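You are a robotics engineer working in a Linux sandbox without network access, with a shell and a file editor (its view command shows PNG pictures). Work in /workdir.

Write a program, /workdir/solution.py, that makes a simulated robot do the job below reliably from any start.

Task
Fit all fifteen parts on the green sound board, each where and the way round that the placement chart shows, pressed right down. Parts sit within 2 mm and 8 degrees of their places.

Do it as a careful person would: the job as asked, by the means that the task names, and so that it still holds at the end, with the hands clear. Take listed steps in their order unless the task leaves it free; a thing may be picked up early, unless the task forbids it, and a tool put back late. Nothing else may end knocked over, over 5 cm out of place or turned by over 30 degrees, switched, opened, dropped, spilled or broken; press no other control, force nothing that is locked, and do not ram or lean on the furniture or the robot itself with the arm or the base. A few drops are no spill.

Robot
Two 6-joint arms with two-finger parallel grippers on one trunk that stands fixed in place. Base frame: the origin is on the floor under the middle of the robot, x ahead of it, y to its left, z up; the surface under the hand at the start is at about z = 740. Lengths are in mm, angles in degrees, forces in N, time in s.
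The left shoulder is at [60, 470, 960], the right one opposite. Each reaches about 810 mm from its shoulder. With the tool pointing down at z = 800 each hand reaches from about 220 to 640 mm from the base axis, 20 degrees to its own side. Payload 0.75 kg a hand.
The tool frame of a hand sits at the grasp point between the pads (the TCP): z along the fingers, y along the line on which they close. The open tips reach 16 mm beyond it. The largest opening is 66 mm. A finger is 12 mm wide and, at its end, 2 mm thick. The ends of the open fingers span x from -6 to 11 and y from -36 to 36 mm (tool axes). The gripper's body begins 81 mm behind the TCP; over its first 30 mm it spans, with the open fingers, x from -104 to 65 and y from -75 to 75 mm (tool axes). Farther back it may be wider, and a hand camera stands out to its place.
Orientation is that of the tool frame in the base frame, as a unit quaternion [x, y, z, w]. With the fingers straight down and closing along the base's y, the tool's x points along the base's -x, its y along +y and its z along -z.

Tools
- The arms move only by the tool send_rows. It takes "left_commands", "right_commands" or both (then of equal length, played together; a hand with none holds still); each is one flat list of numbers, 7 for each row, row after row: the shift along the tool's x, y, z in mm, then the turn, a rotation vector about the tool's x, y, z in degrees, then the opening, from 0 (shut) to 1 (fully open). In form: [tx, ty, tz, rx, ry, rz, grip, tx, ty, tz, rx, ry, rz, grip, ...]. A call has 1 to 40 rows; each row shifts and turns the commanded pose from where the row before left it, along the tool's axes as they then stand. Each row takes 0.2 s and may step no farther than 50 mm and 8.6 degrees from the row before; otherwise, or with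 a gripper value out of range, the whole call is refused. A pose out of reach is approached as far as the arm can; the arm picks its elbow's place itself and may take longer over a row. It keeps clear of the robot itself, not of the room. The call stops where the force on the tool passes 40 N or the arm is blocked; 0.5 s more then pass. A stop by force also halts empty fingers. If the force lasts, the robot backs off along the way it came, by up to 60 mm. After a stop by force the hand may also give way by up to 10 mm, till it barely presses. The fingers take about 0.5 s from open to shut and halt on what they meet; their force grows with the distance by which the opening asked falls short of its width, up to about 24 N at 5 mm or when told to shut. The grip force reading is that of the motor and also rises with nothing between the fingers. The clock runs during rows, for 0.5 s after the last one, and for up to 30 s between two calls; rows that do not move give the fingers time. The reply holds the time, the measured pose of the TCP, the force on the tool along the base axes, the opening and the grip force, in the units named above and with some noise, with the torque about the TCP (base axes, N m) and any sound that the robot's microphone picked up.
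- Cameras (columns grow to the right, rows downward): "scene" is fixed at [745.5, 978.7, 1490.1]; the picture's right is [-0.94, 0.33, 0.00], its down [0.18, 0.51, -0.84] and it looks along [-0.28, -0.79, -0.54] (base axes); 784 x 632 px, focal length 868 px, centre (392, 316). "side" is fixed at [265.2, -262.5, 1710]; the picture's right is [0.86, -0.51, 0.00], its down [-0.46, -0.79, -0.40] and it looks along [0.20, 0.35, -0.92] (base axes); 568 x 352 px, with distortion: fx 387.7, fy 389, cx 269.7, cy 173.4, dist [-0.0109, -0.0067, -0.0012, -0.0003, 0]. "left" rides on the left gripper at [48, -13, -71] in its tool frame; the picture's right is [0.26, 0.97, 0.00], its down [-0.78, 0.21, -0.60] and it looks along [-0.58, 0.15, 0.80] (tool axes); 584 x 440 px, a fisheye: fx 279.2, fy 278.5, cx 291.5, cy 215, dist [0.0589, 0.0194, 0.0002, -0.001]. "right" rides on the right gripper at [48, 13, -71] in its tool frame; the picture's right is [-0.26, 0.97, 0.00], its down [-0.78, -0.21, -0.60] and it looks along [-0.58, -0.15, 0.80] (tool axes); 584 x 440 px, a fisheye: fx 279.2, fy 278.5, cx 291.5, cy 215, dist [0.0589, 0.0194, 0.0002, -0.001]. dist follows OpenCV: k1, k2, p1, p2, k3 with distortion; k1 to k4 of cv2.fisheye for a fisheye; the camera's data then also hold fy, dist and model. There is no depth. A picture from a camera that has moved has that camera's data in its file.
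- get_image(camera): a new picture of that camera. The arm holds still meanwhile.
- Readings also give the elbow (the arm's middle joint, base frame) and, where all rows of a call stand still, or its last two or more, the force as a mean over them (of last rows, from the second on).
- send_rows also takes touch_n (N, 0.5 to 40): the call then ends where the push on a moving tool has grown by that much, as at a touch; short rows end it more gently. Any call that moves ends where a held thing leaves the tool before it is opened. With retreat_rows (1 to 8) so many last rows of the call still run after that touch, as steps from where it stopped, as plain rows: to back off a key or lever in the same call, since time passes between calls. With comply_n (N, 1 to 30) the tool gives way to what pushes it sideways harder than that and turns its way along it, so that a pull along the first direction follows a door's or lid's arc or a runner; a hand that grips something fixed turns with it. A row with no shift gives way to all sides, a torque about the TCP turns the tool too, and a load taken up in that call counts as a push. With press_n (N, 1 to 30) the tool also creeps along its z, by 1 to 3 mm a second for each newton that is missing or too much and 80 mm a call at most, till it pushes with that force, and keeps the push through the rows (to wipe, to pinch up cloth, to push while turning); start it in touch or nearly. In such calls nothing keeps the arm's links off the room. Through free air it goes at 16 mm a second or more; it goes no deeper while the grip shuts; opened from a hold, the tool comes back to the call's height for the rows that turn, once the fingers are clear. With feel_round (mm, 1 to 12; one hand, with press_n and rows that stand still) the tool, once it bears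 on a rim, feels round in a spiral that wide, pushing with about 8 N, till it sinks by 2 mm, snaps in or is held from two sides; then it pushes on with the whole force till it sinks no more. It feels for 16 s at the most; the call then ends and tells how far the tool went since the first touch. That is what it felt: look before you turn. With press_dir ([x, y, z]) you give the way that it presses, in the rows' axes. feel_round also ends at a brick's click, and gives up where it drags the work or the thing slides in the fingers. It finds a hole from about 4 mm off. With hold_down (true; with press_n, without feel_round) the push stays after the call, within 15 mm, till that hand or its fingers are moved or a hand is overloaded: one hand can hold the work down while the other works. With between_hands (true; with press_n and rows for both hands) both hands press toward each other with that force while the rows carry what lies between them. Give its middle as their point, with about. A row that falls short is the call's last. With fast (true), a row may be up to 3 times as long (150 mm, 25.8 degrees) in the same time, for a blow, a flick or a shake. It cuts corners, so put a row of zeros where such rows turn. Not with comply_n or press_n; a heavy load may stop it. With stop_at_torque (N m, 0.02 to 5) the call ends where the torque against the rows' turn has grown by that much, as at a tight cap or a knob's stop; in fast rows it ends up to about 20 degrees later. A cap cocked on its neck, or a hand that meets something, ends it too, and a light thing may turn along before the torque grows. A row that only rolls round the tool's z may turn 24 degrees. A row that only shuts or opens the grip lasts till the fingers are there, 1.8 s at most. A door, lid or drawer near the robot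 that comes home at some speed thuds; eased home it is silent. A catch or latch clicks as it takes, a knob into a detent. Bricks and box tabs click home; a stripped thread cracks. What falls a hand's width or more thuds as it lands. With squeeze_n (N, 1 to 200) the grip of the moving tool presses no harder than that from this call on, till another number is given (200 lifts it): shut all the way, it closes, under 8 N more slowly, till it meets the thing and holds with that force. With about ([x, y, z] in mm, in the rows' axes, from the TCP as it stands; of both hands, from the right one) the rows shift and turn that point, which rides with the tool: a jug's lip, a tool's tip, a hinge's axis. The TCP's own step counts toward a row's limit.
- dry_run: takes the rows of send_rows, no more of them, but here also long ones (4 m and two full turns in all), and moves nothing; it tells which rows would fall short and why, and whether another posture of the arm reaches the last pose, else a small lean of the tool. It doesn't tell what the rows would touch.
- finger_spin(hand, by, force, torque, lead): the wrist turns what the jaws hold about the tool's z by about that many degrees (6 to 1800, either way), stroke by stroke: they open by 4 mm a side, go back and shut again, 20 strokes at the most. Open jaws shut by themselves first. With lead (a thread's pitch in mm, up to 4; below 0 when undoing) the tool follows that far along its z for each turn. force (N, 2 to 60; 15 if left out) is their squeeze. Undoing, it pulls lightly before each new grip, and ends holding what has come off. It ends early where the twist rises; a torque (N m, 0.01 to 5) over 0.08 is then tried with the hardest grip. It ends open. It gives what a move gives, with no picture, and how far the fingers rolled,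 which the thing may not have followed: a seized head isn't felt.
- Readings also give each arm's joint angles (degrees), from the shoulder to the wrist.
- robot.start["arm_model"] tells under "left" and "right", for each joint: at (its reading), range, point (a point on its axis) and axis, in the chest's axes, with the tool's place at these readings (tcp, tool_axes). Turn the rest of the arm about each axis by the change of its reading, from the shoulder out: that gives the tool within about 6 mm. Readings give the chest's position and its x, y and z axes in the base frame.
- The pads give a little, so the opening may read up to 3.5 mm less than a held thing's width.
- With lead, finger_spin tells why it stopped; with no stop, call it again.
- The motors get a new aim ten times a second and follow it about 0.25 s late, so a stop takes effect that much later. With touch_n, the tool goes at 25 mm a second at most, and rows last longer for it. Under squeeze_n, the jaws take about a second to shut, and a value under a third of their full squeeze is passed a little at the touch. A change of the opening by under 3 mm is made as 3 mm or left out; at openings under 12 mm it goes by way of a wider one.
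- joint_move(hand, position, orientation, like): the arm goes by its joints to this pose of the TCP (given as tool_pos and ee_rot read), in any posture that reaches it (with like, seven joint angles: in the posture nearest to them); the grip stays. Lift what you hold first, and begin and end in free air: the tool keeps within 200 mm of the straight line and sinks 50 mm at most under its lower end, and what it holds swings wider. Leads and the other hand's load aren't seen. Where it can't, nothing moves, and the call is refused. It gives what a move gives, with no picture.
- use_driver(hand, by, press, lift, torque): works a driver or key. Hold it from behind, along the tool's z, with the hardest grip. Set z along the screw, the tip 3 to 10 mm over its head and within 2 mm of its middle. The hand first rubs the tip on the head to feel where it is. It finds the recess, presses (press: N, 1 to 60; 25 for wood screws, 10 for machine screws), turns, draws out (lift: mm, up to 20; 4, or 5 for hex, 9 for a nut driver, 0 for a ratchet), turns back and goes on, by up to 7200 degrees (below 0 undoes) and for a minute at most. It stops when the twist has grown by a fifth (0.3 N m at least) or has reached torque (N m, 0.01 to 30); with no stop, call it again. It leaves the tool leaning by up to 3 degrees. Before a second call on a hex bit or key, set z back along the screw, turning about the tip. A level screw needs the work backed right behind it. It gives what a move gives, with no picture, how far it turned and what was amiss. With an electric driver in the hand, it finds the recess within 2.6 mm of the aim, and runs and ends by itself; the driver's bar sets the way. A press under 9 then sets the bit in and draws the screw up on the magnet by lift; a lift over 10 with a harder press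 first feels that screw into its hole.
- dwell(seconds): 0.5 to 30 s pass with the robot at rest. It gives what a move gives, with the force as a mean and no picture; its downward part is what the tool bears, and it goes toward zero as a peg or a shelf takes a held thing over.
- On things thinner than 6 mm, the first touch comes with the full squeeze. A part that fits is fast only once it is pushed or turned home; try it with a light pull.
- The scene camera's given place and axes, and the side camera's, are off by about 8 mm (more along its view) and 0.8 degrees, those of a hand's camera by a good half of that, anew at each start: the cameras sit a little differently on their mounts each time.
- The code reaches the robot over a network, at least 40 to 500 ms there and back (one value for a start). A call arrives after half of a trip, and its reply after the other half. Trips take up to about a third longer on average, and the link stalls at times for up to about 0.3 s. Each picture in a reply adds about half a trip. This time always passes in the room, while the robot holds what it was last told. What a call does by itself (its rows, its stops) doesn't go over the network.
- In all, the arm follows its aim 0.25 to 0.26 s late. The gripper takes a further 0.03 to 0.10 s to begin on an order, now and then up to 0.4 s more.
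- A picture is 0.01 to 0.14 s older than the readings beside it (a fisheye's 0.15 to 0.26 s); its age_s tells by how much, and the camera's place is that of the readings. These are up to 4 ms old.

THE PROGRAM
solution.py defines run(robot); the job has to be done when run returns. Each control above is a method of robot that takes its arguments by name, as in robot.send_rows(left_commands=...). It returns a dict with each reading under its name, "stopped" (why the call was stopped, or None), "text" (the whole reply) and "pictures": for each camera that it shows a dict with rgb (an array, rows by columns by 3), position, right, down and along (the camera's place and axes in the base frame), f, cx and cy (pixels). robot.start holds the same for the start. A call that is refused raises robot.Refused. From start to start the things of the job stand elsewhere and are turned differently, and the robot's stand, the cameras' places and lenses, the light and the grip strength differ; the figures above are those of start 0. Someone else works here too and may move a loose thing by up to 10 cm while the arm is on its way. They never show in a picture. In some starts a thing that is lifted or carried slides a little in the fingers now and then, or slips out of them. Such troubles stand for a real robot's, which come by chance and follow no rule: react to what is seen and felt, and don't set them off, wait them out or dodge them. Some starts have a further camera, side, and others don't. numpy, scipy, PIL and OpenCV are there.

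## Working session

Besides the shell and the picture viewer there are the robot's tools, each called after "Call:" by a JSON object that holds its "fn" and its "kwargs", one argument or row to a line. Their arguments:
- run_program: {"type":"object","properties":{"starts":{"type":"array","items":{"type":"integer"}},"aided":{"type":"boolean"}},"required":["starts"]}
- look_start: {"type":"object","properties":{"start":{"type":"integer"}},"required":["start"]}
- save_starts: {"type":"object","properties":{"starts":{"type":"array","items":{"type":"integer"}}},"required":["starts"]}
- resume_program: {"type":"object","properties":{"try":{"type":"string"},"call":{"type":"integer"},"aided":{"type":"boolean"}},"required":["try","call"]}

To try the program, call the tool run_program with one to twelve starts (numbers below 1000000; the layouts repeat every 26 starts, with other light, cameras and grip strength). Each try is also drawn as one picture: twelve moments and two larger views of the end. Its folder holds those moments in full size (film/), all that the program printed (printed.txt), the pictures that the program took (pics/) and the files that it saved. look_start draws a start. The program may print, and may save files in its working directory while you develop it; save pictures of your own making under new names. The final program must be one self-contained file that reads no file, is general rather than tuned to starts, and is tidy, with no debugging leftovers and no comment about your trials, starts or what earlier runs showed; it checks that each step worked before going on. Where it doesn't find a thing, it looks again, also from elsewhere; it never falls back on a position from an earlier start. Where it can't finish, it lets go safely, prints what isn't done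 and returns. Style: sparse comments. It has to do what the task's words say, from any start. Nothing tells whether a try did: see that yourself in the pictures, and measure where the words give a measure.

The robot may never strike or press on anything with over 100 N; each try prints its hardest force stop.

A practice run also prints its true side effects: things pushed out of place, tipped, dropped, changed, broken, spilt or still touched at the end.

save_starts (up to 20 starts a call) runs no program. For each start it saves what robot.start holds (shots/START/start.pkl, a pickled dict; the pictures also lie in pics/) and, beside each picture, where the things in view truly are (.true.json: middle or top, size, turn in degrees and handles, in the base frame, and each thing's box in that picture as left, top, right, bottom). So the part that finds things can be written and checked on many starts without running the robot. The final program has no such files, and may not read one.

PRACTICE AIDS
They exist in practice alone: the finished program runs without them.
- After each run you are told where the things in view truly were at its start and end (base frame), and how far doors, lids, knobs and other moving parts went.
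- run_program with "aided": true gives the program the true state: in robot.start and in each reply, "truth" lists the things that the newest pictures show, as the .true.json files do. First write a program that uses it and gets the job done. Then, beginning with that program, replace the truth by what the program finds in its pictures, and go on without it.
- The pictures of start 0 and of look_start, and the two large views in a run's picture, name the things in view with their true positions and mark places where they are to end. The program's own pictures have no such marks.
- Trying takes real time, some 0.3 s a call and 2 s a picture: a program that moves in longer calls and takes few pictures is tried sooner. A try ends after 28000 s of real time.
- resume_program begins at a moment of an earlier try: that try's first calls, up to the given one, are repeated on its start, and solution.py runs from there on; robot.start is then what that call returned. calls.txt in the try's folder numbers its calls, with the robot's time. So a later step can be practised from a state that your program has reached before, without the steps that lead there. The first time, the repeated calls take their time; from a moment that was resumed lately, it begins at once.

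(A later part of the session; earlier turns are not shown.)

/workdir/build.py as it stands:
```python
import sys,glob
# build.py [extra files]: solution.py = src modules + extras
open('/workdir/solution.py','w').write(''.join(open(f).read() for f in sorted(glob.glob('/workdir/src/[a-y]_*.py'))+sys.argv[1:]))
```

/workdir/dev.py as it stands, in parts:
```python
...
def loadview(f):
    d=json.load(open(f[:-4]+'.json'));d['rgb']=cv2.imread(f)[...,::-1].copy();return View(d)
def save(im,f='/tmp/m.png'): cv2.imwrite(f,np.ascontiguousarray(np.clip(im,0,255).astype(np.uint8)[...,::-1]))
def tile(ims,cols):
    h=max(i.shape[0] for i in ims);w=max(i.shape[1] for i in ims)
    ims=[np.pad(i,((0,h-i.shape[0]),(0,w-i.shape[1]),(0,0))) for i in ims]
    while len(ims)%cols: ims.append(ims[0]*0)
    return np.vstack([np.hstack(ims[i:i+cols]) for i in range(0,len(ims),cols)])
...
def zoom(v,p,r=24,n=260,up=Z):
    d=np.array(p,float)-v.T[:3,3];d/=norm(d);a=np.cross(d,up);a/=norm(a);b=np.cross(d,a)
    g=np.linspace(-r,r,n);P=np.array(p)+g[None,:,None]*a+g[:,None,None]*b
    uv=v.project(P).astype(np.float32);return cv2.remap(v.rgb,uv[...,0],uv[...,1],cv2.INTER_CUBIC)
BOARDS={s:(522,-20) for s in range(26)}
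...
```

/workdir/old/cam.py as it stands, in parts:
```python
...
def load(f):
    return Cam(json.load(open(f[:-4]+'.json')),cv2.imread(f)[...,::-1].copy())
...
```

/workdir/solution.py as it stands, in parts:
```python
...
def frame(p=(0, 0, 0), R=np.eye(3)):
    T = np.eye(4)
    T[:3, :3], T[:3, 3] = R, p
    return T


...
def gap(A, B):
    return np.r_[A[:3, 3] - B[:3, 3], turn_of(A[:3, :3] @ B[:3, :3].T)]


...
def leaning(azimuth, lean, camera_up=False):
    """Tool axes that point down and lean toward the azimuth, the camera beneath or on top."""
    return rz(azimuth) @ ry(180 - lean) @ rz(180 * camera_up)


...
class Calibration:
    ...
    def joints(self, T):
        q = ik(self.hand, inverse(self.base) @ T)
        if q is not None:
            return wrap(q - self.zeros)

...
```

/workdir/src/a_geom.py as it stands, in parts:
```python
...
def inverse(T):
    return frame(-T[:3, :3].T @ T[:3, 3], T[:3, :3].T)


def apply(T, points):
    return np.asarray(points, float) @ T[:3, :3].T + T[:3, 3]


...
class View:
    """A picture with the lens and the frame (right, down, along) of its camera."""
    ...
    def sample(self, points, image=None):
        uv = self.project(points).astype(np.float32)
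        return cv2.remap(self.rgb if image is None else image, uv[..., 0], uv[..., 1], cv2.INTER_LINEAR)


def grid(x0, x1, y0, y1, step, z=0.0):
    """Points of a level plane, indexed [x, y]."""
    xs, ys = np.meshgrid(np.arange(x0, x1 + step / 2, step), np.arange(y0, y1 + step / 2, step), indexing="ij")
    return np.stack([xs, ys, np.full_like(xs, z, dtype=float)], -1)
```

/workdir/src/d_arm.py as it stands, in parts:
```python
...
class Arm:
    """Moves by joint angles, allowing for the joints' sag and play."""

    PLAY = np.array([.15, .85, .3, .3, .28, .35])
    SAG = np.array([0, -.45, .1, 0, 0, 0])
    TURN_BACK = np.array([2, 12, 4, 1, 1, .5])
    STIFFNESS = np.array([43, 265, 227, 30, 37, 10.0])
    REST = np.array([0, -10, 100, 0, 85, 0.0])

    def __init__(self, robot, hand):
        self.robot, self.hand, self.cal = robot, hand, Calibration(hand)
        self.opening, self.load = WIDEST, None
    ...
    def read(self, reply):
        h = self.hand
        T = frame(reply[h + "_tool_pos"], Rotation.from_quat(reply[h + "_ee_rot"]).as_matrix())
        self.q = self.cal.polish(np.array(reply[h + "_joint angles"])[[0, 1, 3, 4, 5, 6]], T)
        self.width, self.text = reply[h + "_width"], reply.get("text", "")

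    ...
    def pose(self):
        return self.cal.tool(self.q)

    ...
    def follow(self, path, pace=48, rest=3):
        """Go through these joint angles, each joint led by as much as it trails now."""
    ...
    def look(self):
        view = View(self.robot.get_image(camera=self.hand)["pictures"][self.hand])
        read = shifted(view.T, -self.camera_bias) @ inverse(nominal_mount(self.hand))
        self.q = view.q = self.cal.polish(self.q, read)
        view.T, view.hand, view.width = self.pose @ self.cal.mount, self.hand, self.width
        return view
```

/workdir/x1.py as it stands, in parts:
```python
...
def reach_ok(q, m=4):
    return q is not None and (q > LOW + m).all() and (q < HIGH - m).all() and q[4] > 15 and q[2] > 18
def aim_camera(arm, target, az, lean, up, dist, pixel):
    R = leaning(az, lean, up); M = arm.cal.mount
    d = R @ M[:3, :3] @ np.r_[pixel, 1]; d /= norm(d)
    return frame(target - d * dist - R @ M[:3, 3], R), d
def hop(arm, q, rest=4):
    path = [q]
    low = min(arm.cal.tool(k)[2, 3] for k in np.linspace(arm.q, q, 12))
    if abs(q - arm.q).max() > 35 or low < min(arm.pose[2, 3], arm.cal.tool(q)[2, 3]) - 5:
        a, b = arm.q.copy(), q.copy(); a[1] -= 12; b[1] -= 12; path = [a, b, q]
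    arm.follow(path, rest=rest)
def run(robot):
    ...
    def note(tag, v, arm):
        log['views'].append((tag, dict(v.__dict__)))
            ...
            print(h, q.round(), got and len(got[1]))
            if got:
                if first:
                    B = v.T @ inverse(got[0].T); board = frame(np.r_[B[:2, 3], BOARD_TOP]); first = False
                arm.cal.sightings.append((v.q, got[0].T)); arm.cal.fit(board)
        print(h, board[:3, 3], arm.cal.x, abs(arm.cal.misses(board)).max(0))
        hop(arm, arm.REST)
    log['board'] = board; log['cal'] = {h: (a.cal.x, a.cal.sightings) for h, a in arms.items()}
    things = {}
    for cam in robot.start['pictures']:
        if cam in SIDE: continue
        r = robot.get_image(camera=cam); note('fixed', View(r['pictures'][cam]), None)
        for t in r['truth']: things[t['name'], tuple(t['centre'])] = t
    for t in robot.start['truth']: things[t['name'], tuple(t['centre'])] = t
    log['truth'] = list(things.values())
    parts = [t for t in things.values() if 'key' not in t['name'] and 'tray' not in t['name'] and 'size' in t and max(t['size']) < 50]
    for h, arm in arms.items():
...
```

View /tmp/p0.png

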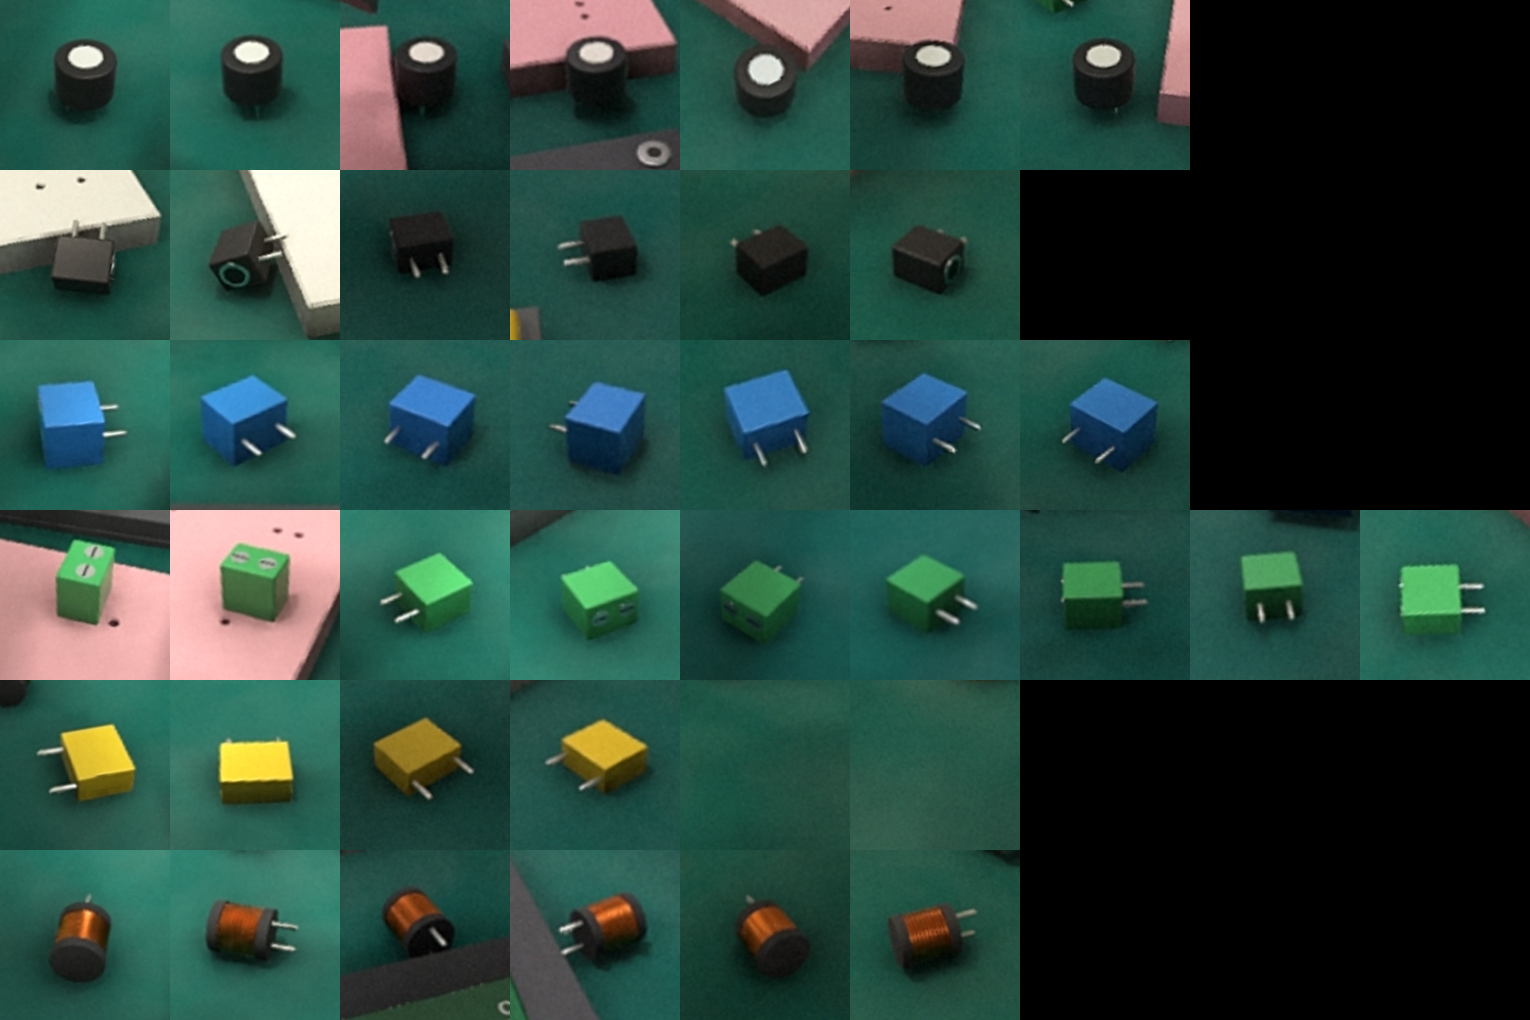

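View /tmp/p1.png

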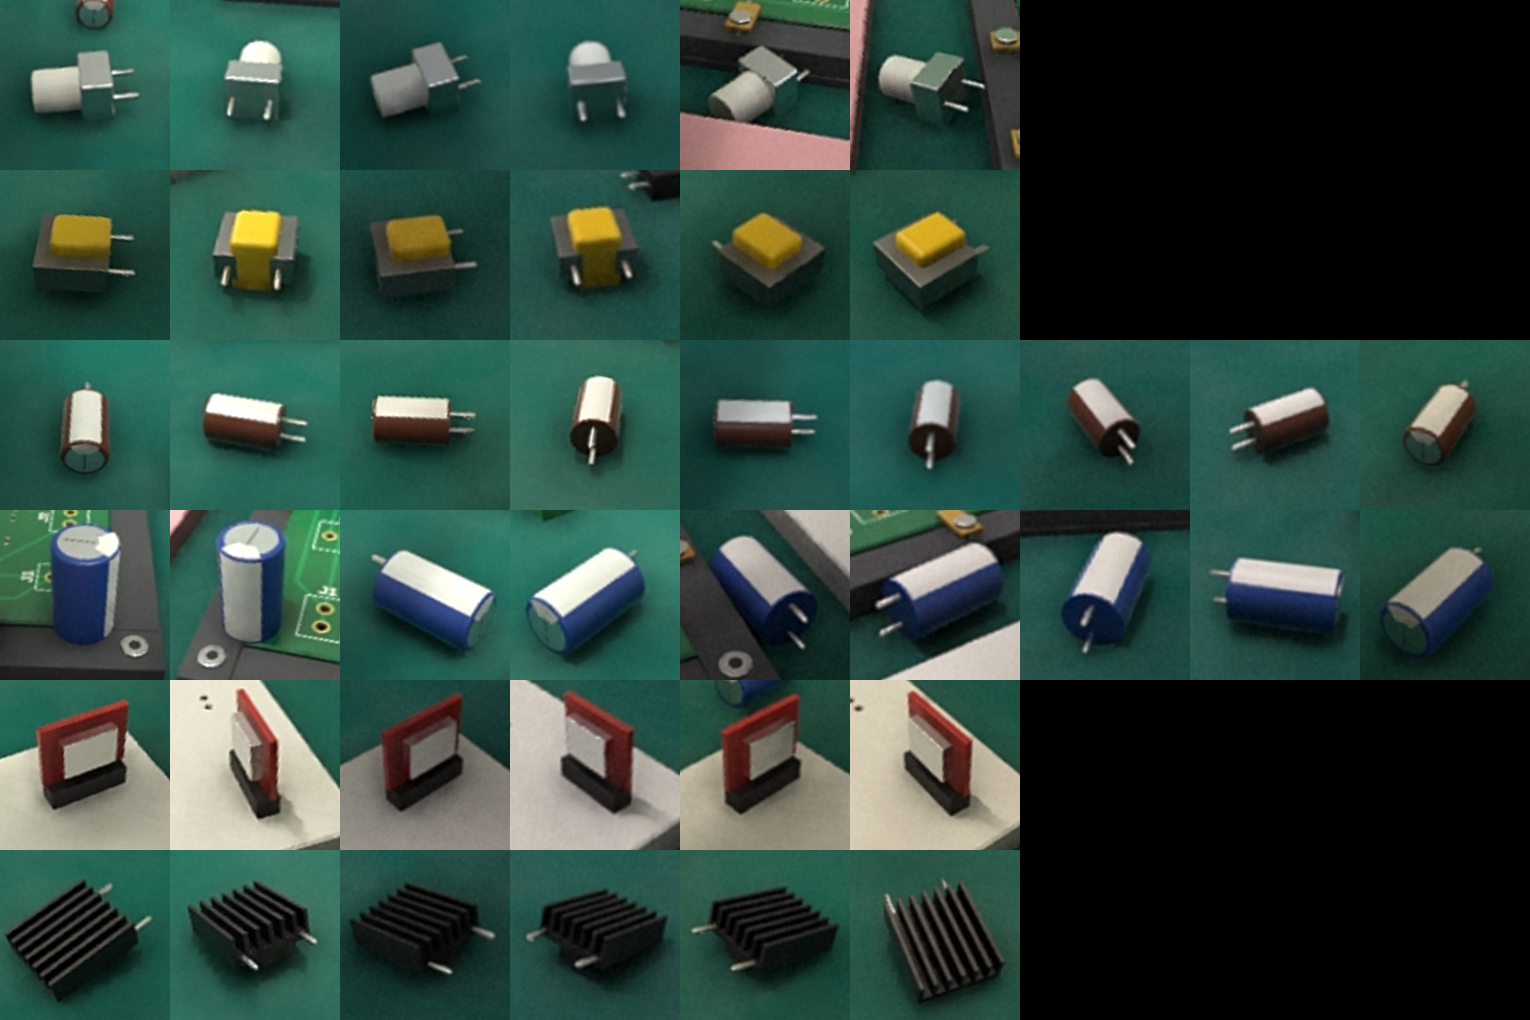

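```bash
cd /workdir
python - <<'E'
s=open('/workdir/src/d_arm.py').read()
s=s.replace("PLAY = np.array([.15, .85, .3, .3, .28, .35])","PLAY = np.array([.125, .85, .32, .1, .19, .13])")
open('/workdir/src/d_arm.py','w').write(s)
x=open('/workdir/x1.py').read()
a=x.index("    things = {}")
x=x[:a]+'''    R, L = arms['right'], arms['left']
    T = frame([430, -20, 900], leaning(60, 35, 0)); hop(R, R.cal.joints(T))
    h = 'right'
    d = R.pose[:3, :3].T @ [.3, .4, -.866]
    for name, row in (('none', [0] * 6), ('roll.3', [0, 0, 0, 0, 0, .3]), ('roll1', [0, 0, 0, 0, 0, 1]), ('z1', [0, 0, 1, 0, 0, 0]), ('y1', [0, 1, 0, 0, 0, 0]), ('y.3', [0, .3, 0, 0, 0, 0]), ('y3', [0, 3, 0, 0, 0, 0]), ('none', [0] * 6)):
        E = []
        for k in range(9):
            P = R.pose
            R.read(robot.send_rows(right_commands=row + [1] + [0, 0, 0, 0, 0, 0, 1] * 2)); E.append(gap(R.pose, P))
        print(name, np.mean(E[2:], 0)[:3], np.std(E[2:], 0))
    R.aim = R.q + R.SAG
    T = frame([430, -20, 900], leaning(45, 25, 0)); hop(R, R.cal.joints(T))
    target = T[:3, 3] - T[:3, 2] * 40
    best = None
    for k in range(4000):
        V, d = aim_camera(L, target, rng.uniform(-110, 0), rng.uniform(10, 90), k % 2, 230, [0, -.25]); q = L.cal.joints(V)
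        if reach_ok(q) and V[2, 3] > 800:
            c = abs(d @ T[:3, 2]) + abs(d @ T[:3, 0])
            if best is None or c < best[0]: best = (c, q)
    print(best); hop(L, best[1])
    q0 = R.q.copy()
    for roll, opening in ((0, 66), (0, 0), (90, 66), (90, 20), (90, 0), (150, 0), (-90, 20), (-45, 20)):
        q = q0.copy(); q[5] += roll; R.opening = opening; R.follow([q], rest=5)
        v = L.look(); v.other = R.pose; v.other_width = R.width; note('grip', v, L)
        if roll == 90: note('own', R.look(), R)
    pickle.dump(log, open('log.pkl', 'wb'))
'''
open('/workdir/x4.py','w').write(x)
E
python build.py x4.py
```

```text
(no output)
```

Call:
{"fn": "run_program", "kwargs": {
  "starts": [0],
  "aided": true
}}

```text
start 0: the program ran to its end; ended at 265 s after 133 calls; force stops 0; side effects: none; picture: runs/023_start0/film.png
truly, at the start (base frame, mm): buzzer middle [490.0, 264.0, 749.0], turned -2.0 degrees; power jack middle [636.0, -32.0, 745.0], turned 77.0 degrees; relay middle [332.0, -81.0, 748.0], turned 80.0 degrees; terminal block middle [557.0, 265.0, 746.0], turned 180.0 degrees; terminal block middle [473.0, 27.0, 758.0], turned -168.0 degrees; film capacitor middle [650.0, -228.0, 744.0], turned 150.0 degrees; choke coil middle [400.0, -265.0, 747.0], turned 159.0 degrees; volume control middle [622.0, 41.0, 747.0], turned -57.0 degrees; audio transformer middle [397.0, -166.0, 749.0], turned 146.0 degrees; small capacitor middle [606.0, 288.0, 746.0], turned 165.0 degrees; small capacitor middle [588.0, -306.0, 746.0], turned 51.0 degrees; voice module middle [588.0, -235.0, 762.0], turned -90.0 degrees; large capacitor middle [377.0, 263.0, 749.0], turned 170.0 degrees; large capacitor middle [410.0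, -49.0, 749.0], turned -45.0 degrees; amplifier module middle [340.0, -32.0, 747.0], turned -64.0 degrees; minus key middle [456.0, 400.0, 755.0], turned -109.0 degrees
truly, at the end (base frame, mm): buzzer middle [490.0, 264.0, 749.0], turned -2.0 degrees; power jack middle [636.0, -32.0, 745.0], turned 77.0 degrees; relay middle [332.0, -81.0, 748.0], turned 80.0 degrees; terminal block middle [557.0, 265.0, 746.0], turned 180.0 degrees; terminal block middle [473.0, 27.0, 758.0], turned -168.0 degrees; film capacitor middle [650.0, -228.0, 744.0], turned 150.0 degrees; choke coil middle [400.0, -265.0, 747.0], turned 159.0 degrees; volume control middle [622.0, 41.0, 747.0], turned -57.0 degrees; audio transformer middle [397.0, -166.0, 749.0], turned 146.0 degrees; small capacitor middle [606.0, 288.0, 746.0], turned 165.0 degrees; small capacitor middle [588.0, -306.0, 746.0], turned 51.0 degrees; voice module middle [588.0, -235.0, 762.0], turned -90.0 degrees; large capacitor middle [377.0, 263.0, 749.0], turned 170.0 degrees; large capacitor middle [410.0, -49.0, 749.0], turned -45.0 degrees; amplifier module middle [340.0, -32.0, 747.0], turned -64.0 degrees; white parts tray middle [522.0, -210.0, 746.0], turned -90.0 degrees
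right 0 583 165.55444209016548 258.9330562582478
right 1 530 168.56173747911131 231.51887793665145
right [ 36.  34.  95.  54.  16. -67.] 18
right [ 41.  60.  36.   5.  69. -19.] 23
right [ 49.  35.  96. -63.  17.  78.] 15
right [ 62.  62.  41. -45.  77.  95.] 18
right [  43.   51.   55.   -5.   51. -169.] 24
right [  49.   33.  106. -135.   23.  -33.] 28
right [25. 65. 27. 44. 82. 96.] 29
right [ 40.  34.  88.  13.  16. 163.] 28
right [511.57  -4.02 754.  ] [-22.06  13.53   1.96  -0.19   0.54  -1.06  -0.    -0.32  -0.37   2.88  -2.62  -1.24   5.35  -2.35  -5.87  -0.03  -0.38   0.01] [0.55 0.56 0.55 0.13 0.13 0.17]
left 0 534 165.70813948288725 264.0345556870617
left 1 473 168.0956724467142 231.32657666791263
left [ 40.  36.  93.  57.  17. -71.] 24
left [46. 66. 24.  1. 75. -3.] 26
left [ 65.  63.  40. -47.  76.  94.] 24
left [ 56.  37.  93. -73.  23.  94.] 24
left [  52.   61.   36.  -21.   68. -123.] 25
left [  49.   34.  102. -145.   15.  -29.] 25
left [ 39.  35. 100. 127.  19.  42.] 28
left [ 44.  38.  82.  12.  21. 164.] 28
left [511.57  -4.02 754.  ] [-3.65 19.46  0.21 -0.32  0.31  0.51 -0.   -0.24 -0.09  2.15  2.09  3.05 -0.93  2.28 -2.98 -0.11 -0.29 -0.04] [0.28 0.26 0.38 0.11 0.09 0.08]
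none [ 0.06 -0.03 -0.12] [0.06 0.07 0.04 0.02 0.01 0.04]
roll.3 [-0.03  0.06 -0.11] [0.08 0.05 0.03 0.07 0.15 0.24]
roll1 [-0.04 -0.14 -0.23] [0.54 0.35 0.42 0.16 0.12 0.16]
z1 [ 0.25  0.27 -0.75] [0.12 0.2  0.7  0.03 0.08 0.01]
y1 [-0.79  0.76 -0.13] [0.44 0.43 0.09 0.02 0.03 0.  ]
y.3 [-0.28  0.21 -0.07] [0.32 0.29 0.04 0.01 0.01 0.  ]
y3 [-2.42  1.83 -0.15] [0.5  0.32 0.23 0.03 0.05 0.08]
none [-0.03  0.05  0.04] [0.04 0.05 0.05 0.03 0.05 0.03]
(np.float64(0.09348620524394749), array([  64.85,    7.65,  123.9 , -134.38,   17.51,  137.84]))
```

```bash
cd /workdir && cat >> dev.py <<'E'
def loadlog(p):
    L=pickle.load(open(f'/workdir/runs/{p}/log.pkl','rb'));out=[]
    for tag,d in L['views']:
        v=View.__new__(View);v.__dict__.update(d);out.append((tag,v))
    return L,out
E
python - <<'E'
exec(open('dev.py').read())
L,V=loadlog('023_start0');G=[v for t,v in V if t=='grip'];ims=[]
for v in G: print(v.other_width,apply(inverse(v.other),v.T[:3,3]))
def plane(v,axis,off,s=3.2):
    a=np.arange(-110,110,1/s);z=np.arange(-150,25,1/s);P=np.zeros((len(z),len(a),3));P[...,axis]=a;P[...,1-axis]=off;P[...,2]=z[:,None]
    im=np.clip((v.sample(apply(v.other,P))/255.)**.6*255,0,255).astype(np.uint8)
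    for g in range(-100,101,20): x=int((g+110)*s);im[::4,x]=(255,255,0);cv2.putText(im,str(g),(x,10),0,.35,(255,255,0))
    for g in range(-140,21,20): y=int((g+150)*s);im[y,::4]=(255,255,0);cv2.putText(im,str(g),(0,y),0,.35,(255,255,0))
    return im
save(tile([plane(G[1],0,0),plane(G[3],1,0),plane(G[6],1,0),plane(G[4],1,0)],2))
E
```

```text
66.1 [  3.85 230.28 -51.97]
0.0 [  1.3  231.16 -50.61]
65.5 [230.18  -3.16 -49.64]
20.3 [230.54  -4.71 -49.59]
0.0 [230.76  -2.6  -52.39]
0.0 [ 109.47 -202.52  -45.11]
19.9 [-231.47   -0.22  -50.07]
19.9 [-160.7   167.52  -51.05]
```

View /tmp/m.png

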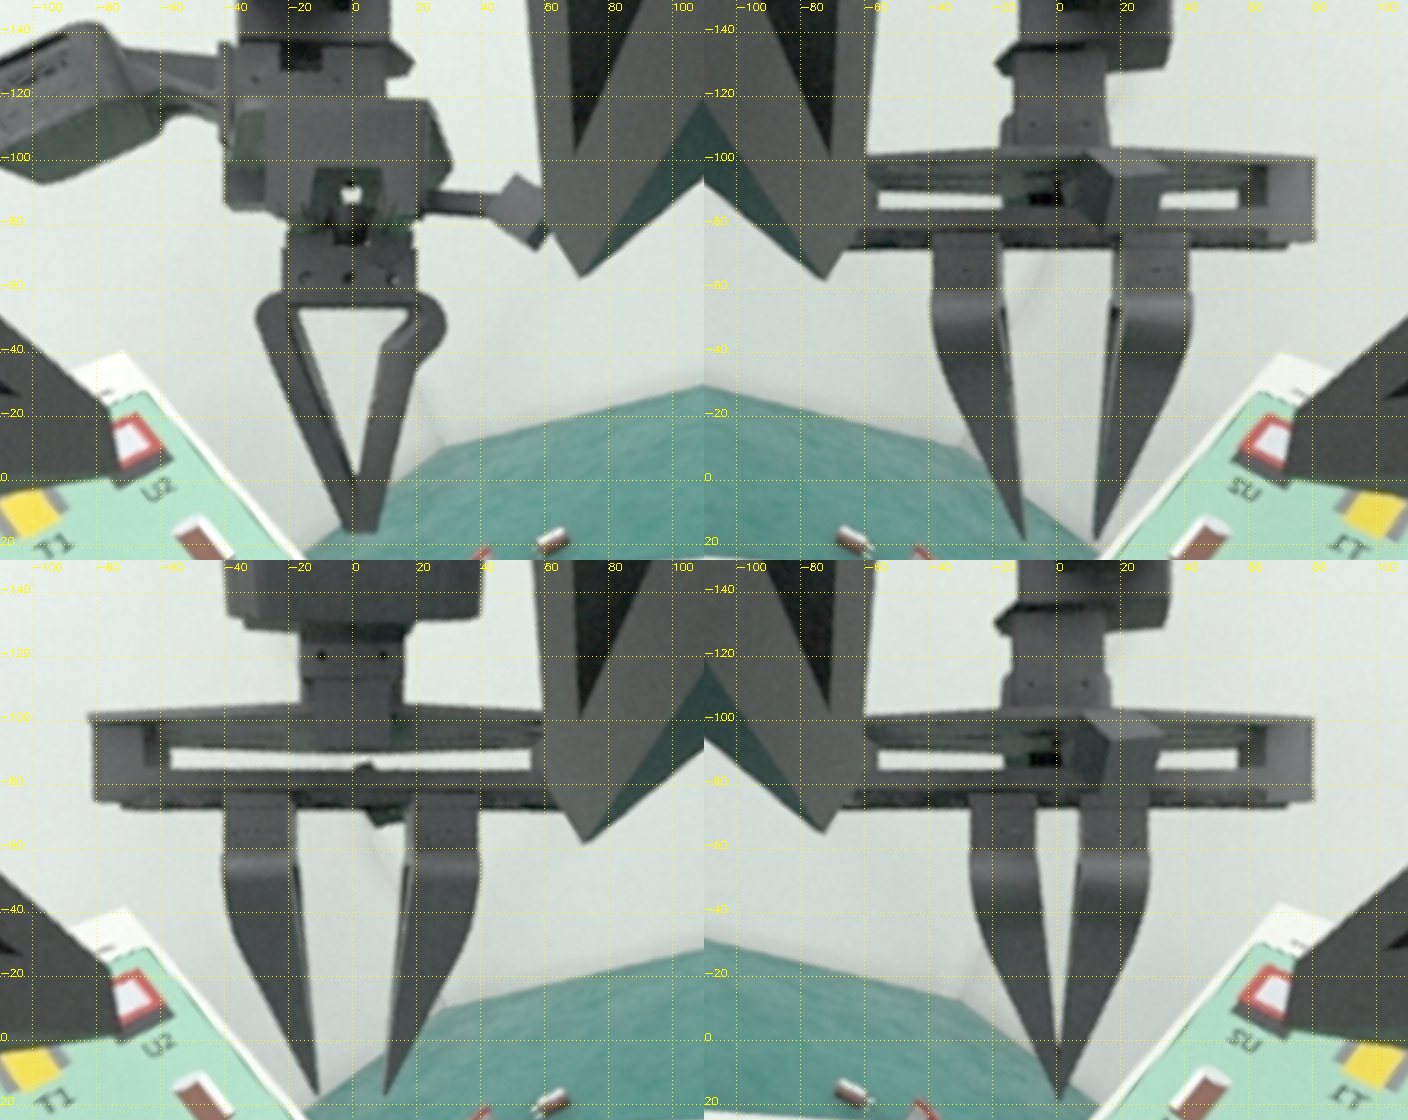

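```bash
cd /workdir
python - <<'E'
exec(open('dev.py').read())
ims=[]
for s in (4,9,13,22):
    L,V=loadlog(f'020_start{s}');off=L['board'][:3,3]-np.r_[BOARDS[s],754]
    for tag,v in V:
        if isinstance(tag,tuple) and (s==4 and tag[0] in('amplifier module','terminal block','power jack','buzzer') ): ims.append(zoom(v,np.array(tag[1])+off,20,250,up=np.array([.02,0,1])))
save(tile(ims[:18],6));print(len(ims))
for s in range(0,28,2):
    o=[]
    for c in ('scene','left','right'):
        v=loadview(f'shots/{s}/pics/000_{c}.png');b=BOARDS[s%26]
        P=grid(260,430,b[1]-200,b[1]+200,6,740);x=v.sample(P).reshape(-1,3).astype(float);x=x[(x[:,1]>x[:,0]*1.4)&(x[:,1]>30)]
        W=grid(490,550,b[1]-230,b[1]-160,5,752);w=np.median(v.sample(W).reshape(-1,3),0)
        o.append(f'{np.median(x,0) if len(x) else 0} {w}')
    print(s,*o)
E
```

```text
14
0 [28. 76. 68.] [191. 191. 181.] [29. 82. 75.] [182. 192. 184.] [29. 83. 78.] [30. 62. 58.]
2 [32. 83. 67.] [39. 86. 70.] [31. 78. 65.] [196. 192. 174.] [34. 81. 67.] [216. 209. 189.]
4 [ 45. 108.  97.] [255. 255. 253.] [ 41. 103.  95.] [250. 251. 252.] [ 42. 101.  91.] [236. 241. 235.]
6 [38. 99. 86.] [239. 239. 223.] [ 39. 101.  90.] [138. 140. 137.] [ 54. 110.  97.] [244. 243. 231.]
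8 [26. 77. 70.] [33. 77. 69.] [37. 94. 84.] [0. 0. 0.] [40. 95. 85.] [210. 215. 204.]
10 [34. 86. 71.] [223. 217. 195.] [39. 97. 83.] [236. 238. 222.] [ 43. 104.  92.] [232. 242. 230.]
12 [33. 97. 88.] [31. 34. 35.] [33. 90. 80.] [207. 210. 203.] [ 40. 105.  95.] [229. 241. 237.]
14 [32. 83. 74.] [223. 220. 210.] [26. 76. 68.] [190. 194. 187.] [29. 70. 61.] [189. 181. 167.]
16 [39. 93. 79.] [250. 231. 211.] [31. 76. 65.] [0. 0. 0.] [43. 91. 77.] [241. 224. 203.]
18 [15. 51. 46.] [140. 141. 135.] [28. 75. 68.] [26. 59. 54.] [36. 80. 72.] [203. 198. 188.]
20 [35. 87. 79.] [217. 207. 198.] [38. 96. 86.] [226. 223. 211.] [40.  85.  76.5] [205. 197. 187.]
22 [31. 85. 80.] [192. 197. 194.] [33. 90. 83.] [0. 0. 0.] [34. 77. 70.] [190. 183. 174.]
24 [ 37. 101.  89.] [247. 249. 240.] [33. 93. 84.] [215. 224. 220.] [41. 95. 84.] [220. 219. 211.]
26 [27. 76. 64.] [198. 194. 173.] [28. 72. 60.] [0. 0. 0.] [37. 90. 77.] [65. 80. 70.]
```

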